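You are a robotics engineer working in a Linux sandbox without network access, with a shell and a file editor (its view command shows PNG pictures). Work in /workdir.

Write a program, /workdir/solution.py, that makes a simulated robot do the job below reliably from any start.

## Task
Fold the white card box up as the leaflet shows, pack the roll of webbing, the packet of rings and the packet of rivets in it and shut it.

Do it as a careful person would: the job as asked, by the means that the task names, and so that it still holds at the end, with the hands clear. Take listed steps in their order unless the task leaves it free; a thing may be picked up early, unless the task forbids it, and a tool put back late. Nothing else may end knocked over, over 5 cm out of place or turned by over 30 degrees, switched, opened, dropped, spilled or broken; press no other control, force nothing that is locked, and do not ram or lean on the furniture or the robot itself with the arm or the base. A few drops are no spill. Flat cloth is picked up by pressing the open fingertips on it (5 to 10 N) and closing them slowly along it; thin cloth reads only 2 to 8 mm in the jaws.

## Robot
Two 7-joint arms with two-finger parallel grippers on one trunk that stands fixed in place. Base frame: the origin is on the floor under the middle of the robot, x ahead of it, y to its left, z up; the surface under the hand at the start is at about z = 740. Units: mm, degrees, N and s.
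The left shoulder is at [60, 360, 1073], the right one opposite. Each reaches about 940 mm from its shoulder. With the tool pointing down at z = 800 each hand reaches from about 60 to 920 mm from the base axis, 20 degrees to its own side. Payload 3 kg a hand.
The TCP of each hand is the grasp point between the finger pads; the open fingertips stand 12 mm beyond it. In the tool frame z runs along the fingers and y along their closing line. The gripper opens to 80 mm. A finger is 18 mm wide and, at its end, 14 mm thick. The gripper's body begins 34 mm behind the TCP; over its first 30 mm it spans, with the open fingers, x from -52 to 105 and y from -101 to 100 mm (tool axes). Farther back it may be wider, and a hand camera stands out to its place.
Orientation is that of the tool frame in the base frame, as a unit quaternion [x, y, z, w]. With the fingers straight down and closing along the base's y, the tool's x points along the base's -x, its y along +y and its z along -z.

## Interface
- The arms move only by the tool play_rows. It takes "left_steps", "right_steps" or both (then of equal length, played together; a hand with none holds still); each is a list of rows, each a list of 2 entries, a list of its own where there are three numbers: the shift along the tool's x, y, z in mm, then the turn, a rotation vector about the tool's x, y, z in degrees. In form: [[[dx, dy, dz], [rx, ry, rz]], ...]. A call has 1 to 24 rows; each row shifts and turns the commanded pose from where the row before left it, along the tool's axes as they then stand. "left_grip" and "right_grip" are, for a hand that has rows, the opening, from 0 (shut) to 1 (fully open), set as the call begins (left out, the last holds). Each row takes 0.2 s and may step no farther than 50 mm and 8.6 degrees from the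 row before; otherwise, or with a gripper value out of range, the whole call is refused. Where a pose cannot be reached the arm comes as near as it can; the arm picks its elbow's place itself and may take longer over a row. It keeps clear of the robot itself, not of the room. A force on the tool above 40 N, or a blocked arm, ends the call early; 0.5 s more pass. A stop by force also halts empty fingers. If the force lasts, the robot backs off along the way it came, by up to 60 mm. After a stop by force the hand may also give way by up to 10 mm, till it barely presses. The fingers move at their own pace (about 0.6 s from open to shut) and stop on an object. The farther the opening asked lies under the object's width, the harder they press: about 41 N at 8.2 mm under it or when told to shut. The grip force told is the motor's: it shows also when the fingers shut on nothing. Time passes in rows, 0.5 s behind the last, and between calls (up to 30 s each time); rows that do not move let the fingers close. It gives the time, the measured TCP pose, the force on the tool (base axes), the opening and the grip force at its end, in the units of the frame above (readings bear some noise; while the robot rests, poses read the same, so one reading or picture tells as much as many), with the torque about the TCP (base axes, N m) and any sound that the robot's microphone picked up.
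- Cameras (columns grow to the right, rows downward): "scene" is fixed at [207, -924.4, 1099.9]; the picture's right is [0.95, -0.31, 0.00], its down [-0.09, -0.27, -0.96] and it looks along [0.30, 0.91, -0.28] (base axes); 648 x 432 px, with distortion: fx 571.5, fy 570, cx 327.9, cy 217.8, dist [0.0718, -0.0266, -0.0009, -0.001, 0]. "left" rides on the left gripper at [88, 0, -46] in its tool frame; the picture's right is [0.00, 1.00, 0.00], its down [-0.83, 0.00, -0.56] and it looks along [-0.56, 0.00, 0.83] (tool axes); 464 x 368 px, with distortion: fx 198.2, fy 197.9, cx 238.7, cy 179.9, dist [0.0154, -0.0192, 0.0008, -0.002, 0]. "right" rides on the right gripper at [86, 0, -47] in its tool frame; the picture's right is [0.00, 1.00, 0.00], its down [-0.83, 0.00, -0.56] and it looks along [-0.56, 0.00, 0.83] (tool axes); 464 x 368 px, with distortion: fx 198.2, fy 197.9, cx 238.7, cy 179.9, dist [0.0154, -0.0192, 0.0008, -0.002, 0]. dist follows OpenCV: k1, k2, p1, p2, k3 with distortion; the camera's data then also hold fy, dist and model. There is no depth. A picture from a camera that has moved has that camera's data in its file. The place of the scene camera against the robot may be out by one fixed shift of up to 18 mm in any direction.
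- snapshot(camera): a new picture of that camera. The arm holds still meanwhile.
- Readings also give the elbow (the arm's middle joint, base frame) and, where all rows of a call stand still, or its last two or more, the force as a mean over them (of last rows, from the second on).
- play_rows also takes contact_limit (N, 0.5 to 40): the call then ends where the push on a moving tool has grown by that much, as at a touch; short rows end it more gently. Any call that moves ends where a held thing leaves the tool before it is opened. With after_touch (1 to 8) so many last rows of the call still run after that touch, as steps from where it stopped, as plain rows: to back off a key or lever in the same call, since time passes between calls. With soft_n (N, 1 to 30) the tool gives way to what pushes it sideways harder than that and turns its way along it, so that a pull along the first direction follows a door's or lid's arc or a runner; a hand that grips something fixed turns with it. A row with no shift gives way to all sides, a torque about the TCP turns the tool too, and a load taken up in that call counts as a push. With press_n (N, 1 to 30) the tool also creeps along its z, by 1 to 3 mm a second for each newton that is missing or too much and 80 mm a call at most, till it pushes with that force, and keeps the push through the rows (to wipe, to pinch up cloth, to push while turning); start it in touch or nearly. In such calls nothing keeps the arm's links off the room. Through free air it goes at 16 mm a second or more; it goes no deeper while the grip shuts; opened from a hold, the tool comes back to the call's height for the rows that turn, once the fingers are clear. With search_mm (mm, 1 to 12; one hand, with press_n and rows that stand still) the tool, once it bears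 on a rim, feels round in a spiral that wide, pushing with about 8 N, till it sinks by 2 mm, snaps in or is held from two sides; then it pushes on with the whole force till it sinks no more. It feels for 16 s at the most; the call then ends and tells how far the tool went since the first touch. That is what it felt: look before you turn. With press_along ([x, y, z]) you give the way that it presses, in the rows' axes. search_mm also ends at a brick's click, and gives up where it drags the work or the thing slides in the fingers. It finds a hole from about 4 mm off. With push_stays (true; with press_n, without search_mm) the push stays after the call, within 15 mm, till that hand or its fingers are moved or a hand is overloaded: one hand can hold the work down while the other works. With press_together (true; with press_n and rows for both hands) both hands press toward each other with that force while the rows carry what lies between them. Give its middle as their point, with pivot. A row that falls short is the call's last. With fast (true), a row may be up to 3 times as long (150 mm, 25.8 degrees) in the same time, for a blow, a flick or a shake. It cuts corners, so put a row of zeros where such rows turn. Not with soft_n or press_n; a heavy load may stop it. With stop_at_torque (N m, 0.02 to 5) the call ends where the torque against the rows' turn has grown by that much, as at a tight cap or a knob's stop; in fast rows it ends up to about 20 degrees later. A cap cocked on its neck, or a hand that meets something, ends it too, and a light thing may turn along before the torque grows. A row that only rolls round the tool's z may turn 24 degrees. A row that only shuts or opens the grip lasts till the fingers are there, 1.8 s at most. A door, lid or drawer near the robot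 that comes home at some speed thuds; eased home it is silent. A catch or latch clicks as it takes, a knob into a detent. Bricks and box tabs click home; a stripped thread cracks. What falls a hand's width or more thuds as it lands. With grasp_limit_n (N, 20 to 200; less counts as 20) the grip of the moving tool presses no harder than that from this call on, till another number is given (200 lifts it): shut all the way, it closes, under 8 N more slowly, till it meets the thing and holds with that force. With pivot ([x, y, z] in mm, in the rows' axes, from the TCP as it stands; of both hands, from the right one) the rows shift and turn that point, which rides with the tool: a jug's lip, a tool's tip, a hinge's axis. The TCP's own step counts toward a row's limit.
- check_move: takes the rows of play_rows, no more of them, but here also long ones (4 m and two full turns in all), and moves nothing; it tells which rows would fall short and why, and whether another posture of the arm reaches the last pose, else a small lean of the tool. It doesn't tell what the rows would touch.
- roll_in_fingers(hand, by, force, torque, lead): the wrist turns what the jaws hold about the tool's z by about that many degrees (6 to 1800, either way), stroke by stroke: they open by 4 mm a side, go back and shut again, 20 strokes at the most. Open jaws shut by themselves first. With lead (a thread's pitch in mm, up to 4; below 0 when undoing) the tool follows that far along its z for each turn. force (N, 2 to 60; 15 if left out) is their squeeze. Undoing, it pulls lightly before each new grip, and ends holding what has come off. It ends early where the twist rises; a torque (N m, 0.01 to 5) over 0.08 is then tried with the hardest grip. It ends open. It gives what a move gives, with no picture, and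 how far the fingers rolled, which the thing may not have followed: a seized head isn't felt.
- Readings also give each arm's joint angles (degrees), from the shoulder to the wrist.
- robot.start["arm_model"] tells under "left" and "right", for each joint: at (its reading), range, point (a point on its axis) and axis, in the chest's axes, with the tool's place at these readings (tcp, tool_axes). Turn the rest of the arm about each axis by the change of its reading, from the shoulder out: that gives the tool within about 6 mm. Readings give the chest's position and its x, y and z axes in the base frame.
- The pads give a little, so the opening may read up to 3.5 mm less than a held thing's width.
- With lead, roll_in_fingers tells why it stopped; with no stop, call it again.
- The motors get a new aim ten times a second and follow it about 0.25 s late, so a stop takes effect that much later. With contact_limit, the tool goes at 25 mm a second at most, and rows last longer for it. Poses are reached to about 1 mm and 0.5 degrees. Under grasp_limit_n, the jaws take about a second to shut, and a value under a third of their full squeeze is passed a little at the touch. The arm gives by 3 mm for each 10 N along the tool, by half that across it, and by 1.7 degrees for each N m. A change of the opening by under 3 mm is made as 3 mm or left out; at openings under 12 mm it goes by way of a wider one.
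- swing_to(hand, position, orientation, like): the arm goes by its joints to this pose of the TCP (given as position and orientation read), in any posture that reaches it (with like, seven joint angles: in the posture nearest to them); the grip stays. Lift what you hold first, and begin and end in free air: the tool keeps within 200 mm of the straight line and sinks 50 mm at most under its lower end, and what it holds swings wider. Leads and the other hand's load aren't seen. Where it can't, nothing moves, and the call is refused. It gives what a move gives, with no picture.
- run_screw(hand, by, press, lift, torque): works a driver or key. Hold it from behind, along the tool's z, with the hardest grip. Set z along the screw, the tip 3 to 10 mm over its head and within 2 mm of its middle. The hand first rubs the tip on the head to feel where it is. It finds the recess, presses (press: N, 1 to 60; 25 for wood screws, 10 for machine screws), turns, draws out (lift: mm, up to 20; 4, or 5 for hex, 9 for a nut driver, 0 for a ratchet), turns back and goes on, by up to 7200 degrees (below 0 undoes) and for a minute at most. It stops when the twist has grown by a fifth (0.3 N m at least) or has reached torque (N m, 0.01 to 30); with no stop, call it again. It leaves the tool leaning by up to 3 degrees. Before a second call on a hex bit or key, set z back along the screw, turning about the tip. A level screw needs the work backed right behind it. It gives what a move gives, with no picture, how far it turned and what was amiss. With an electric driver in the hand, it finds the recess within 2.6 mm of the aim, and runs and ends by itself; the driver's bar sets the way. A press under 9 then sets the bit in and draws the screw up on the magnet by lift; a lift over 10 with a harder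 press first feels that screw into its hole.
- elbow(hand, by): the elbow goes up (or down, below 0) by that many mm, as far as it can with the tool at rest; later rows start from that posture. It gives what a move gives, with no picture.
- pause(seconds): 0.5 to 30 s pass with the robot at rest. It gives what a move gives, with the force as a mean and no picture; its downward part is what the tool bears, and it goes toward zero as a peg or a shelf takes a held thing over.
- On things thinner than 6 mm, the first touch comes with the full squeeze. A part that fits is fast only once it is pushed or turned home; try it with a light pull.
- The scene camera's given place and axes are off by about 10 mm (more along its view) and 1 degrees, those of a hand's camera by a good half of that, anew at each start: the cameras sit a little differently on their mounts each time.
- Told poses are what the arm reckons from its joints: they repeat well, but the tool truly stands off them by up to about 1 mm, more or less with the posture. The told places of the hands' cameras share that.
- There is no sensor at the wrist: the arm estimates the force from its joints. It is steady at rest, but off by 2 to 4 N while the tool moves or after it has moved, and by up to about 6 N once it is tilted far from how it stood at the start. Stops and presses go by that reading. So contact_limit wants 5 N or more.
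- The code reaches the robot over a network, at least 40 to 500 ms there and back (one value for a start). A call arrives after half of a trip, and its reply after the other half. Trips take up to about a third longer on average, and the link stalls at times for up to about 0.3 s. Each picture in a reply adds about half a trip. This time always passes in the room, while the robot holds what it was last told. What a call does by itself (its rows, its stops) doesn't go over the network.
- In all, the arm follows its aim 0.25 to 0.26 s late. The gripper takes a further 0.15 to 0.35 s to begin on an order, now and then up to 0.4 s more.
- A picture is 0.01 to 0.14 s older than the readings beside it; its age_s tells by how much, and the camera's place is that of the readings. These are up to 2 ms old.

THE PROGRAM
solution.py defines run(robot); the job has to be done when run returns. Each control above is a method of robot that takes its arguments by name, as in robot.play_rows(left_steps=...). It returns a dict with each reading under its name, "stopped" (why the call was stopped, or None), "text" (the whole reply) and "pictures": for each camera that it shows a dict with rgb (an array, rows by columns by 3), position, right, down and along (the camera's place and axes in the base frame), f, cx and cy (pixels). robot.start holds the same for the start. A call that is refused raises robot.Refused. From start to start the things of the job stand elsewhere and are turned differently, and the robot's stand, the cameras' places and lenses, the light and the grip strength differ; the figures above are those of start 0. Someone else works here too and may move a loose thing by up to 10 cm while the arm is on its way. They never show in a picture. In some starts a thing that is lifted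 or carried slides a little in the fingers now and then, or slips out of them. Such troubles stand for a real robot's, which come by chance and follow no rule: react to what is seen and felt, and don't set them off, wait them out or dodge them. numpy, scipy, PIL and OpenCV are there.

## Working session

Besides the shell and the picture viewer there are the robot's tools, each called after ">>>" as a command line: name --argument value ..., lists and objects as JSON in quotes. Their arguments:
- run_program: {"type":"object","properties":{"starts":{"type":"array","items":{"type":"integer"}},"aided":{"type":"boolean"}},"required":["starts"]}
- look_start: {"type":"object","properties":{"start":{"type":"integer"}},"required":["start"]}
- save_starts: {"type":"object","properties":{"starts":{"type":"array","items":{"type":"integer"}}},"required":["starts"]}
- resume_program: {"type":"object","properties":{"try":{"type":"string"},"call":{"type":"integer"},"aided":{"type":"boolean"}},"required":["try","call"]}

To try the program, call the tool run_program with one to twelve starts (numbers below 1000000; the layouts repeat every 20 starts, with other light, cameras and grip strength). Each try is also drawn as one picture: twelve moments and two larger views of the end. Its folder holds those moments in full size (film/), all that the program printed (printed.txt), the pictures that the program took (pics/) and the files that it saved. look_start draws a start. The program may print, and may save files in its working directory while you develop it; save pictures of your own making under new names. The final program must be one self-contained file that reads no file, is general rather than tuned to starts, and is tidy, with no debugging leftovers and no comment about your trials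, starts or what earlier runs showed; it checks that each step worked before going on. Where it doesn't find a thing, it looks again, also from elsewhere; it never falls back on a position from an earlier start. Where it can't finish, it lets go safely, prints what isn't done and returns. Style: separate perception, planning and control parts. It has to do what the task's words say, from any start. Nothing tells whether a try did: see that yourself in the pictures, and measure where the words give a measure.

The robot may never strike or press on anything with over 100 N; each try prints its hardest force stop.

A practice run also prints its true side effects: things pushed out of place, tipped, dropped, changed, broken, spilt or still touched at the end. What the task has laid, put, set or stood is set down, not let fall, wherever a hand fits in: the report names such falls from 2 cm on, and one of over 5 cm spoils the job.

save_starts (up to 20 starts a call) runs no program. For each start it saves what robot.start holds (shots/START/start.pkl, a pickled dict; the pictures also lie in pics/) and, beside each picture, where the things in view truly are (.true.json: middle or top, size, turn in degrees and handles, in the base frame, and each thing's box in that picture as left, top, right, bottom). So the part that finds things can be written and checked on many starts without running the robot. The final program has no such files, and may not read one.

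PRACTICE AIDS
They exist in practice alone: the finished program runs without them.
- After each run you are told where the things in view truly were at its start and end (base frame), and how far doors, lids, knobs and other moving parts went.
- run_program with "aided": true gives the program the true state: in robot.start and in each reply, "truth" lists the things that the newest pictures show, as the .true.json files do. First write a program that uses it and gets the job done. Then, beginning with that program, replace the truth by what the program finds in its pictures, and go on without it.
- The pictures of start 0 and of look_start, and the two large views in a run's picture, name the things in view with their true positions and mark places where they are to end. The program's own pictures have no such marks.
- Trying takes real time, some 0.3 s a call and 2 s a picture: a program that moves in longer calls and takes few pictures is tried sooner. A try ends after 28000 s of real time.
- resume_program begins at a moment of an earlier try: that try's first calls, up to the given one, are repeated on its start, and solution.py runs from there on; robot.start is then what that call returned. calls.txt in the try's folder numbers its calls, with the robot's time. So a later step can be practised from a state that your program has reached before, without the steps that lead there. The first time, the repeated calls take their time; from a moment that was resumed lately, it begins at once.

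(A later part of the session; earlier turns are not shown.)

>>> run_program --starts '[5,19,0,1]' --aided true

```text
start 5: the program ran to its end; ended at 1152 s after 554 calls; force stops 1, the hardest at 41 N; side effects: none; picture: runs/090_start5/film.png
truly, at the start (base frame, mm): white card box middle [440.0, -10.0, 741.0], turned 12.0 degrees; roll of webbing middle [361.0, -285.0, 750.0], turned 133.0 degrees; white card box inside top [440.0, -9.0, 743.0], turned 12.0 degrees; packet of rings middle [471.0, -335.0, 750.0], turned -102.0 degrees; packet of rivets middle [576.0, 431.0, 750.0], turned 141.0 degrees; white card box right back ear middle [531.0, 124.0, 741.0], turned to 0.0 degrees (shut 90.0, open 0.0); leaflet middle [742.0, 150.0, 873.0], turned -101.0 degrees; white card box inner wall middle [476.0, -176.0, 741.0], turned to -0.0 degrees (shut 90.0, open 0.0); white card box right lid wing middle [497.0, 230.0, 741.0], turned to 0.0 degrees (shut 90.0, open 0.0); white card box back wall middle [416.0, 99.0, 741.0], turned to -0.0 degrees (shut 90.0, open 0.0); white card box right side middle [555.0, 15.0, 741.0], turned to 0.0 degrees (shut 90.0, open 0.0); white card box wall top middle [470.0, -148.0, 741.0], turned to -0.0 degrees (shut 90.0, open 0.0); white card box lid middle [393.0, 204.0, 741.0], turned to 0.0 degrees (shut 90.0, open 0.0); white card box right front ear middle [579.0, -95.0, 741.0], turned to -0.0 degrees (shut 90.0, open 0.0); white card box front wall middle [464.0, -120.0, 741.0], turned to -0.0 degrees (shut 90.0, open 0.0); stapler arm middle [850.0, -381.0, 781.0], turned to -0.0 degrees (shut 0.0, open 9.0)
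truly, at the end (base frame, mm): white card box middle [403.0, -110.0, 741.0], turned -12.0 degrees; white card box inside top [403.0, -108.0, 743.0], turned -12.0 degrees; packet of rings middle [412.0, -58.0, 753.0], turned 169.0 degrees; packet of rivets middle [438.0, -138.0, 753.0], turned 168.0 degrees; white card box wall top middle [386.0, -192.0, 793.0], turned to 78.5 degrees (shut 90.0, open 0.0); white card box front wall middle [385.0, -195.0, 767.0], turned to 89.6 degrees (shut 90.0, open 0.0); white card box inner wall middle [387.0, -188.0, 769.0], turned to 100.6 degrees (shut 90.0, open 0.0); white card box lid flap middle [387.0, -184.0, 765.0], turned to 87.5 degrees (shut 90.0, open 0.0); white card box right side middle [493.0, -128.0, 767.0], turned to 89.5 degrees (shut 90.0, open 0.0); white card box right lid wing middle [487.0, -124.0, 769.0], turned to 94.4 degrees (shut 90.0, open 0.0); white card box lid middle [404.0, -105.0, 789.0], turned to 92.7 degrees (shut 90.0, open 0.0); suitcase wheel middle [450.0, -645.0, 746.0], turned -90.0 degrees; leaflet middle [742.0, 150.0, 873.0], turned -101.0 degrees; suitcase wheel middle [545.0, -645.0, 746.0], turned -90.0 degrees; white card box left lid wing middle [317.0, -89.0, 769.0], turned to 88.0 degrees (shut 90.0, open 0.0); white card box left side middle [313.0, -91.0, 767.0], turned to 89.9 degrees (shut 90.0, open 0.0)
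truly, parts that move: white card box right back ear turns from 90 (shut) to 0 (open) degrees: 0 at the start, -54.4 to 165.1 on the way, 89.6 at the end; white card box inner wall turns from 90 (shut) to 0 (open) degrees: -0 at the start, -0 to 134.8 on the way, 100.6 at the end; white card box right lid wing turns from 90 (shut) to 0 (open) degrees: 0 at the start, 0 to 170.5 on the way, 94.4 at the end; white card box back wall turns from 90 (shut) to 0 (open) degrees: -0 at the start, -0.2 to 90.6 on the way, 89.6 at the end; white card box right side turns from 90 (shut) to 0 (open) degrees: 0 at the start, 0 to 153.4 on the way, 89.5 at the end; white card box wall top turns from 90 (shut) to 0 (open) degrees: -0 at the start, -0.6 to 80.7 on the way, 78.5 at the end; white card box lid turns from 90 (shut) to 0 (open) degrees: 0 at the start, -0.9 to 92.7 on the way, 92.7 at the end; white card box right front ear turns from 90 (shut) to 0 (open) degrees: -0 at the start, -47.2 to 165.4 on the way, 89.6 at the end
[228] STOP ['roll_front', 'latch', 'work'] stopped in row 3 (right hand): the held thing left the tool; the commanded pose is now the measured one
[286] STOP ['latch', 'press_rim', 'work'] stopped in row 1 (right hand): the force on the tool passed its limit at 41 N (the readings are from after the stop); the commanded pose is 
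[334] STOP ['rest', 'lift_off', 'work'] stopped in row 4 (left hand): the arm was blocked (arm near the robot's body); the commanded pose is now the measured one
[395] STOP ['act', 'stroke', 'work'] stopped in row 4 (left hand): the arm was blocked (hand on something outside); the commanded pose is now the measured one
DONE

start 19: the program ran to its end; ended at 1139 s after 532 calls; force stops 1, the hardest at 40 N; side effects: none; picture: runs/090_start19/film.png
truly, at the start (base frame, mm): white card box middle [678.0, -32.0, 741.0], turned 24.0 degrees; roll of webbing middle [613.0, -278.0, 750.0], turned 178.0 degrees; white card box inside top [677.0, -30.0, 743.0], turned 24.0 degrees; packet of rings middle [663.0, -436.0, 750.0], turned -146.0 degrees; packet of rivets middle [634.0, 392.0, 750.0], turned -47.0 degrees; white card box left lid wing middle [490.0, 128.0, 741.0], turned to 0.0 degrees (shut 90.0, open 0.0); white card box lid middle [589.0, 169.0, 741.0], turned to -0.0 degrees (shut 90.0, open 0.0); white card box left back ear middle [526.0, 23.0, 741.0], turned to 0.0 degrees (shut 90.0, open 0.0); white card box back wall middle [632.0, 71.0, 741.0], turned to -0.0 degrees (shut 90.0, open 0.0); white card box lid flap middle [548.0, 262.0, 741.0], turned to -0.0 degrees (shut 90.0, open 0.0); white card box left front ear middle [616.0, -182.0, 741.0], turned to -0.0 degrees (shut 90.0, open 0.0); white card box right lid wing middle [685.0, 215.0, 741.0], turned to 0.0 degrees (shut 90.0, open 0.0); white card box left side middle [571.0, -79.0, 741.0], turned to 0.0 degrees (shut 90.0, open 0.0); white card box right back ear middle [740.0, 118.0, 741.0], turned to 0.0 degrees (shut 90.0, open 0.0); white card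 box inner wall middle [746.0, -187.0, 741.0], turned to -0.0 degrees (shut 90.0, open 0.0); white card box wall top middle [735.0, -161.0, 741.0], turned to -0.0 degrees (shut 90.0, open 0.0)
truly, at the end (base frame, mm): white card box middle [587.0, -107.0, 741.0], turned -12.0 degrees; packet of rings middle [600.0, -56.0, 753.0], turned 168.0 degrees; packet of rivets middle [619.0, -137.0, 753.0], turned -12.0 degrees; white card box wall top middle [569.0, -188.0, 793.0], turned to 78.2 degrees (shut 90.0, open 0.0); white card box front wall middle [568.0, -191.0, 767.0], turned to 89.6 degrees (shut 90.0, open 0.0); white card box inner wall middle [570.0, -185.0, 769.0], turned to 100.8 degrees (shut 90.0, open 0.0); white card box lid flap middle [571.0, -180.0, 769.0], turned to 86.7 degrees (shut 90.0, open 0.0); white card box lid middle [588.0, -100.0, 792.0], turned to 93.1 degrees (shut 90.0, open 0.0); white card box left side middle [497.0, -87.0, 767.0], turned to 89.6 degrees (shut 90.0, open 0.0); white card box left lid wing middle [504.0, -85.0, 772.0], turned to 93.5 degrees (shut 90.0, open 0.0); white card box right lid wing middle [671.0, -121.0, 772.0], turned to 93.9 degrees (shut 90.0, open 0.0); white card box right side middle [676.0, -126.0, 767.0], turned to 89.6 degrees (shut 90.0, open 0.0); white card box left back ear middle [543.0, -12.0, 767.0], turned to 89.4 degrees (shut 90.0, open 0.0); white card box back wall middle [606.0, -21.0, 767.0], turned to 87.6 degrees (shut 90.0, open 0.0); white card box right back ear middle [666.0, -39.0, 767.0], turned to 89.4 degrees (shut 90.0, open 0.0); axle pin middle [610.0, -720.0, 766.0], turned -90.0 degrees
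truly, parts that move: white card box left lid wing turns from 90 (shut) to 0 (open) degrees: 0 at the start, 0 to 169.7 on the way, 93.5 at the end; white card box lid turns from 90 (shut) to 0 (open) degrees: -0 at the start, -0.7 to 93.1 on the way, 93.1 at the end; white card box left back ear turns from 90 (shut) to 0 (open) degrees: 0 at the start, -49.1 to 166 on the way, 89.4 at the end; white card box back wall turns from 90 (shut) to 0 (open) degrees: -0 at the start, -0.1 to 90.5 on the way, 87.6 at the end; white card box lid flap turns from 90 (shut) to 0 (open) degrees: -0 at the start, -0 to 145.6 on the way, 86.7 at the end; white card box left front ear turns from 90 (shut) to 0 (open) degrees: -0 at the start, -46.2 to 167.2 on the way, 89.6 at the end; white card box right lid wing turns from 90 (shut) to 0 (open) degrees: 0 at the start, 0 to 168.7 on the way, 93.9 at the end; white card box left side turns from 90 (shut) to 0 (open) degrees: 0 at the start, 0 to 151.9 on the way, 89.6 at the end
[217] STOP ['roll_front', 'latch', 'work'] stopped in row 3 (left hand): the force on the tool passed its limit at 40 N (the readings are from after the stop); the commanded pose is n
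DONE

start 0: the program ran to its end; ended at 1032 s after 443 calls; force stops 4, the hardest at 40 N; side effects: none; picture: runs/090_start0/film.png
truly, at the start (base frame, mm): white card box middle [493.0, -49.0, 741.0], turned 0.0 degrees; roll of webbing middle [401.0, -391.0, 750.0], turned 9.0 degrees; white card box inside top [493.0, -48.0, 743.0], turned 0.0 degrees; packet of rings middle [683.0, -334.0, 750.0], turned 109.0 degrees; packet of rivets middle [546.0, 404.0, 750.0], turned -165.0 degrees; white card box lid middle [493.0, 170.0, 741.0], turned to 0.0 degrees (shut 90.0, open 0.0); white card box back wall middle [493.0, 63.0, 741.0], turned to -0.0 degrees (shut 90.0, open 0.0); white card box right lid wing middle [600.0, 173.0, 741.0], turned to 0.0 degrees (shut 90.0, open 0.0); white card box right back ear middle [610.0, 62.0, 741.0], turned to 0.0 degrees (shut 90.0, open 0.0); white card box left lid wing middle [386.0, 173.0, 741.0], turned to 0.0 degrees (shut 90.0, open 0.0); white card box lid flap middle [494.0, 272.0, 741.0], turned to 0.0 degrees (shut 90.0, open 0.0); white card box left back ear middle [376.0, 63.0, 741.0], turned to 0.0 degrees (shut 90.0, open 0.0); white card box inner wall middle [492.0, -219.0, 741.0], turned to -0.0 degrees (shut 90.0, open 0.0); white card box right side middle [610.0, -50.0, 741.0], turned to 0.0 degrees (shut 90.0, open 0.0); white card box wall top middle [492.0, -191.0, 741.0], turned to -0.0 degrees (shut 90.0, open 0.0); white card box front wall middle [493.0, -162.0, 741.0], turned to -0.0 degrees (shut 90.0, open 0.0)
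truly, at the end (base frame, mm): white card box middle [466.0, -102.0, 742.0], turned -10.0 degrees; roll of webbing middle [408.0, -467.0, 750.0], turned 8.0 degrees; white card box inside top [466.0, -101.0, 743.0], turned -10.0 degrees; packet of rings middle [683.0, -334.0, 750.0], turned 109.0 degrees; packet of rivets middle [546.0, 404.0, 750.0], turned -165.0 degrees; white card box inner wall middle [438.0, -256.0, 768.0], turned to 55.1 degrees (shut 90.0, open 0.0); white card box wall top middle [441.0, -241.0, 746.0], turned to 1.9 degrees (shut 90.0, open 0.0); white card box right front ear middle [513.0, -196.0, 768.0], turned to 88.3 degrees (shut 90.0, open 0.0); white card box front wall middle [446.0, -213.0, 743.0], turned to 4.3 degrees (shut 90.0, open 0.0); white card box lid flap middle [523.0, 214.0, 742.0], turned to 0.0 degrees (shut 90.0, open 0.0); white card box left front ear middle [389.0, -174.0, 768.0], turned to 88.4 degrees (shut 90.0, open 0.0); white card box right side middle [557.0, -119.0, 767.0], turned to 88.0 degrees (shut 90.0, open 0.0); white card box left lid wing middle [400.0, 136.0, 742.0], turned to 0.2 degrees (shut 90.0, open 0.0); white card box lid middle [505.0, 113.0, 741.0], turned to 0.1 degrees (shut 90.0, open 0.0); white card box left side middle [375.0, -86.0, 767.0], turned to 88.7 degrees (shut 90.0, open 0.0); suitcase wheel middle [550.0, -645.0, 746.0], turned -90.0 degrees
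truly, parts that move: white card box lid turns from 90 (shut) to 0 (open) degrees: 0 at the start, -0.1 to 0.1 on the way, 0.1 at the end; white card box back wall turns from 90 (shut) to 0 (open) degrees: -0 at the start, -0.1 to 2.7 on the way, -0.1 at the end; white card box right lid wing turns from 90 (shut) to 0 (open) degrees: 0 at the start, 0 to 0.2 on the way, 0.2 at the end; white card box right back ear turns from 90 (shut) to 0 (open) degrees: 0 at the start, -53.6 to 163.9 on the way, 88.1 at the end; white card box left lid wing turns from 90 (shut) to 0 (open) degrees: 0 at the start, 0 to 0.2 on the way, 0.2 at the end; white card box lid flap turns from 90 (shut) to 0 (open) degrees: 0 at the start, 0 to 0 on the way, 0 at the end; white card box left back ear turns from 90 (shut) to 0 (open) degrees: 0 at the start, -48.3 to 165 on the way, 88.5 at the end; white card box inner wall turns from 90 (shut) to 0 (open) degrees: -0 at the start, -0 to 67.9 on the way, 55.1 at the end
locking the front wall: the inner wall is not under the finger
locking the front wall: the inner wall is not under the finger
[263] STOP ['latch', 'press_rim', 'work'] stopped in row 1 (right hand): the force on the tool passed its limit at 40 N (the readings are from after the stop); the commanded pose is 
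[298] STOP ['latch', 'press_rim', 'work'] stopped in row 1 (right hand): the force on the tool passed its limit at 40 N (the readings are from after the stop); the commanded pose is 
locking the front wall: the tabs do not click home
[366] STOP ['latch', 'press_rim', 'work'] stopped in row 2 (right hand): the force on the tool passed its limit at 40 N (the readings are from after the stop); the commanded pose is 
[402] STOP ['latch', 'press_rim', 'work'] stopped in row 1 (right hand): the force on the tool passed its limit at 40 N (the readings are from after the stop); the commanded pose is 
locking the front wall: the tabs do not click home
END locking the front wall GiveUp no success in locking the front wall

start 1: the program ran to its end; ended at 1294 s after 650 calls; force stops 1, the hardest at 40 N; side effects: none; picture: runs/090_start1/film.png
truly, at the start (base frame, mm): white card box middle [481.0, -182.0, 741.0], turned 4.0 degrees; roll of webbing middle [531.0, -434.0, 750.0], turned -3.0 degrees; white card box inside top [481.0, -180.0, 743.0], turned 4.0 degrees; packet of rings middle [301.0, -443.0, 750.0], turned 101.0 degrees; packet of rivets middle [322.0, 281.0, 750.0], turned 104.0 degrees; white card box lid middle [465.0, 37.0, 741.0], turned to 0.0 degrees (shut 90.0, open 0.0); white card box back wall middle [473.0, -70.0, 741.0], turned to -0.0 degrees (shut 90.0, open 0.0); white card box right lid wing middle [571.0, 48.0, 741.0], turned to 0.0 degrees (shut 90.0, open 0.0); white card box right back ear middle [590.0, -62.0, 741.0], turned to 0.0 degrees (shut 90.0, open 0.0); white card box left lid wing middle [358.0, 32.0, 741.0], turned to 0.0 degrees (shut 90.0, open 0.0); white card box lid flap middle [458.0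, 139.0, 741.0], turned to 0.0 degrees (shut 90.0, open 0.0); white card box left back ear middle [356.0, -79.0, 741.0], turned to 0.0 degrees (shut 90.0, open 0.0); leaflet middle [746.0, 41.0, 873.0], turned -93.0 degrees; white card box inner wall middle [494.0, -351.0, 741.0], turned to -0.0 degrees (shut 90.0, open 0.0); suitcase wheel middle [450.0, -745.0, 746.0], turned -90.0 degrees; axle pin middle [360.0, -770.0, 766.0], turned -90.0 degrees
truly, at the end (base frame, mm): white card box middle [436.0, -107.0, 741.0], turned -6.0 degrees; roll of webbing middle [394.0, -111.0, 753.0], turned -40.0 degrees; white card box inside top [436.0, -105.0, 743.0], turned -6.0 degrees; packet of rings middle [301.0, -480.0, 750.0], turned 101.0 degrees; packet of rivets middle [324.0, 318.0, 750.0], turned 104.0 degrees; white card box wall top middle [426.0, -190.0, 793.0], turned to 78.3 degrees (shut 90.0, open 0.0); white card box lid flap middle [470.0, 197.0, 762.0], turned to 75.9 degrees (shut 90.0, open 0.0); white card box front wall middle [426.0, -193.0, 767.0], turned to 89.6 degrees (shut 90.0, open 0.0); white card box inner wall middle [427.0, -186.0, 769.0], turned to 100.8 degrees (shut 90.0, open 0.0); white card box right side middle [527.0, -117.0, 767.0], turned to 89.2 degrees (shut 90.0, open 0.0); white card box left lid wing middle [375.0, 124.0, 761.0], turned to 93.4 degrees (shut 90.0, open 0.0); white card box right lid wing middle [546.0, 105.0, 761.0], turned to 94.7 degrees (shut 90.0, open 0.0); white card box lid middle [460.0, 111.0, 742.0], turned to -0.0 degrees (shut 90.0, open 0.0); white card box left side middle [345.0, -96.0, 767.0], turned to 90.0 degrees (shut 90.0, open 0.0); white card box right back ear middle [508.0,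 -29.0, 767.0], turned to 86.4 degrees (shut 90.0, open 0.0); calculator middle [820.0, 350.0, 750.0], turned -98.0 degrees
truly, parts that move: white card box lid turns from 90 (shut) to 0 (open) degrees: 0 at the start, -0.1 to 0.2 on the way, -0 at the end; white card box back wall turns from 90 (shut) to 0 (open) degrees: -0 at the start, -0.2 to 2.5 on the way, 0 at the end; white card box right lid wing turns from 90 (shut) to 0 (open) degrees: 0 at the start, 0 to 169.1 on the way, 94.7 at the end; white card box right back ear turns from 90 (shut) to 0 (open) degrees: 0 at the start, -54.4 to 161.9 on the way, 86.4 at the end; white card box left lid wing turns from 90 (shut) to 0 (open) degrees: 0 at the start, -0.1 to 170.2 on the way, 93.4 at the end; white card box lid flap turns from 90 (shut) to 0 (open) degrees: 0 at the start, 0 to 146.8 on the way, 75.9 at the end; white card box left back ear turns from 90 (shut) to 0 (open) degrees: 0 at the start, -54.6 to 166.8 on the way, 89 at the end; white card box inner wall turns from 90 (shut) to 0 (open) degrees: -0 at the start, -0 to 133.3 on the way, 100.8 at the end
oached as far as the arm can: row 1 (row 1: the arm would meet the robot's body; short by 9.0 mm and 0.0 degree
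packing the packet of rings: right hand out of reach, approached as far as the arm can: row 1 (row 1: the arm would meet the robot's body; short by 9.0 mm and 0.0 degrees)
[539] STOP ['put_in', 'transfer', 'pick'] right hand out of reach, approached as far as the arm can: row 1 (row 1: the arm would meet the robot's body; short by 20.0 mm and 1.0 degre
packing the packet of rings: right hand out of reach, approached as far as the arm can: row 1 (row 1: the arm would meet the robot's body; short by 20.0 mm and 1.0 degrees)
[559] STOP ['put_in', 'transfer', 'pick'] right hand out of reach, approached as far as the arm can: row 1 (row 1: the arm would meet the robot's body; short by 10.0 mm and 0.0 degre
packing the packet of rings: right hand out of reach, approached as far as the arm can: row 1 (row 1: the arm would meet the robot's body; short by 10.0 mm and 0.0 degrees)
[580] STOP ['put_in', 'transfer', 'pick'] right hand out of reach, approached as far as the arm can: row 1 (row 1: the arm would meet the robot's body; short by 9.0 mm and 1.0 degree
packing the packet of rings: right hand out of reach, approached as far as the arm can: row 1 (row 1: the arm would meet the robot's body; short by 9.0 mm and 1.0 degrees)
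[601] STOP ['put_in', 'transfer', 'pick'] right hand out of reach, approached as far as the arm can: row 1 (row 1: the arm would meet the robot's body; short by 20.0 mm and 1.0 degre
packing the packet of rings: right hand out of reach, approached as far as the arm can: row 1 (row 1: the arm would meet the robot's body; short by 20.0 mm and 1.0 degrees)
[621] STOP ['put_in', 'transfer', 'pick'] right hand out of reach, approached as far as the arm can: row 1 (row 1: the arm would meet the robot's body; short by 18.0 mm and 1.0 degre
packing the packet of rings: right hand out of reach, approached as far as the arm can: row 1 (row 1: the arm would meet the robot's body; short by 18.0 mm and 1.0 degrees)
[641] STOP ['put_in', 'transfer', 'pick'] right hand out of reach, approached as far as the arm can: row 1 (row 1: the arm would meet the robot's body; short by 10.0 mm and 0.0 degre
packing the packet of rings: right hand out of reach, approached as far as the arm can: row 1 (row 1: the arm would meet the robot's body; short by 10.0 mm and 0.0 degrees)
END packing the packet of rings GiveUp no success in packing the packet of rings
```

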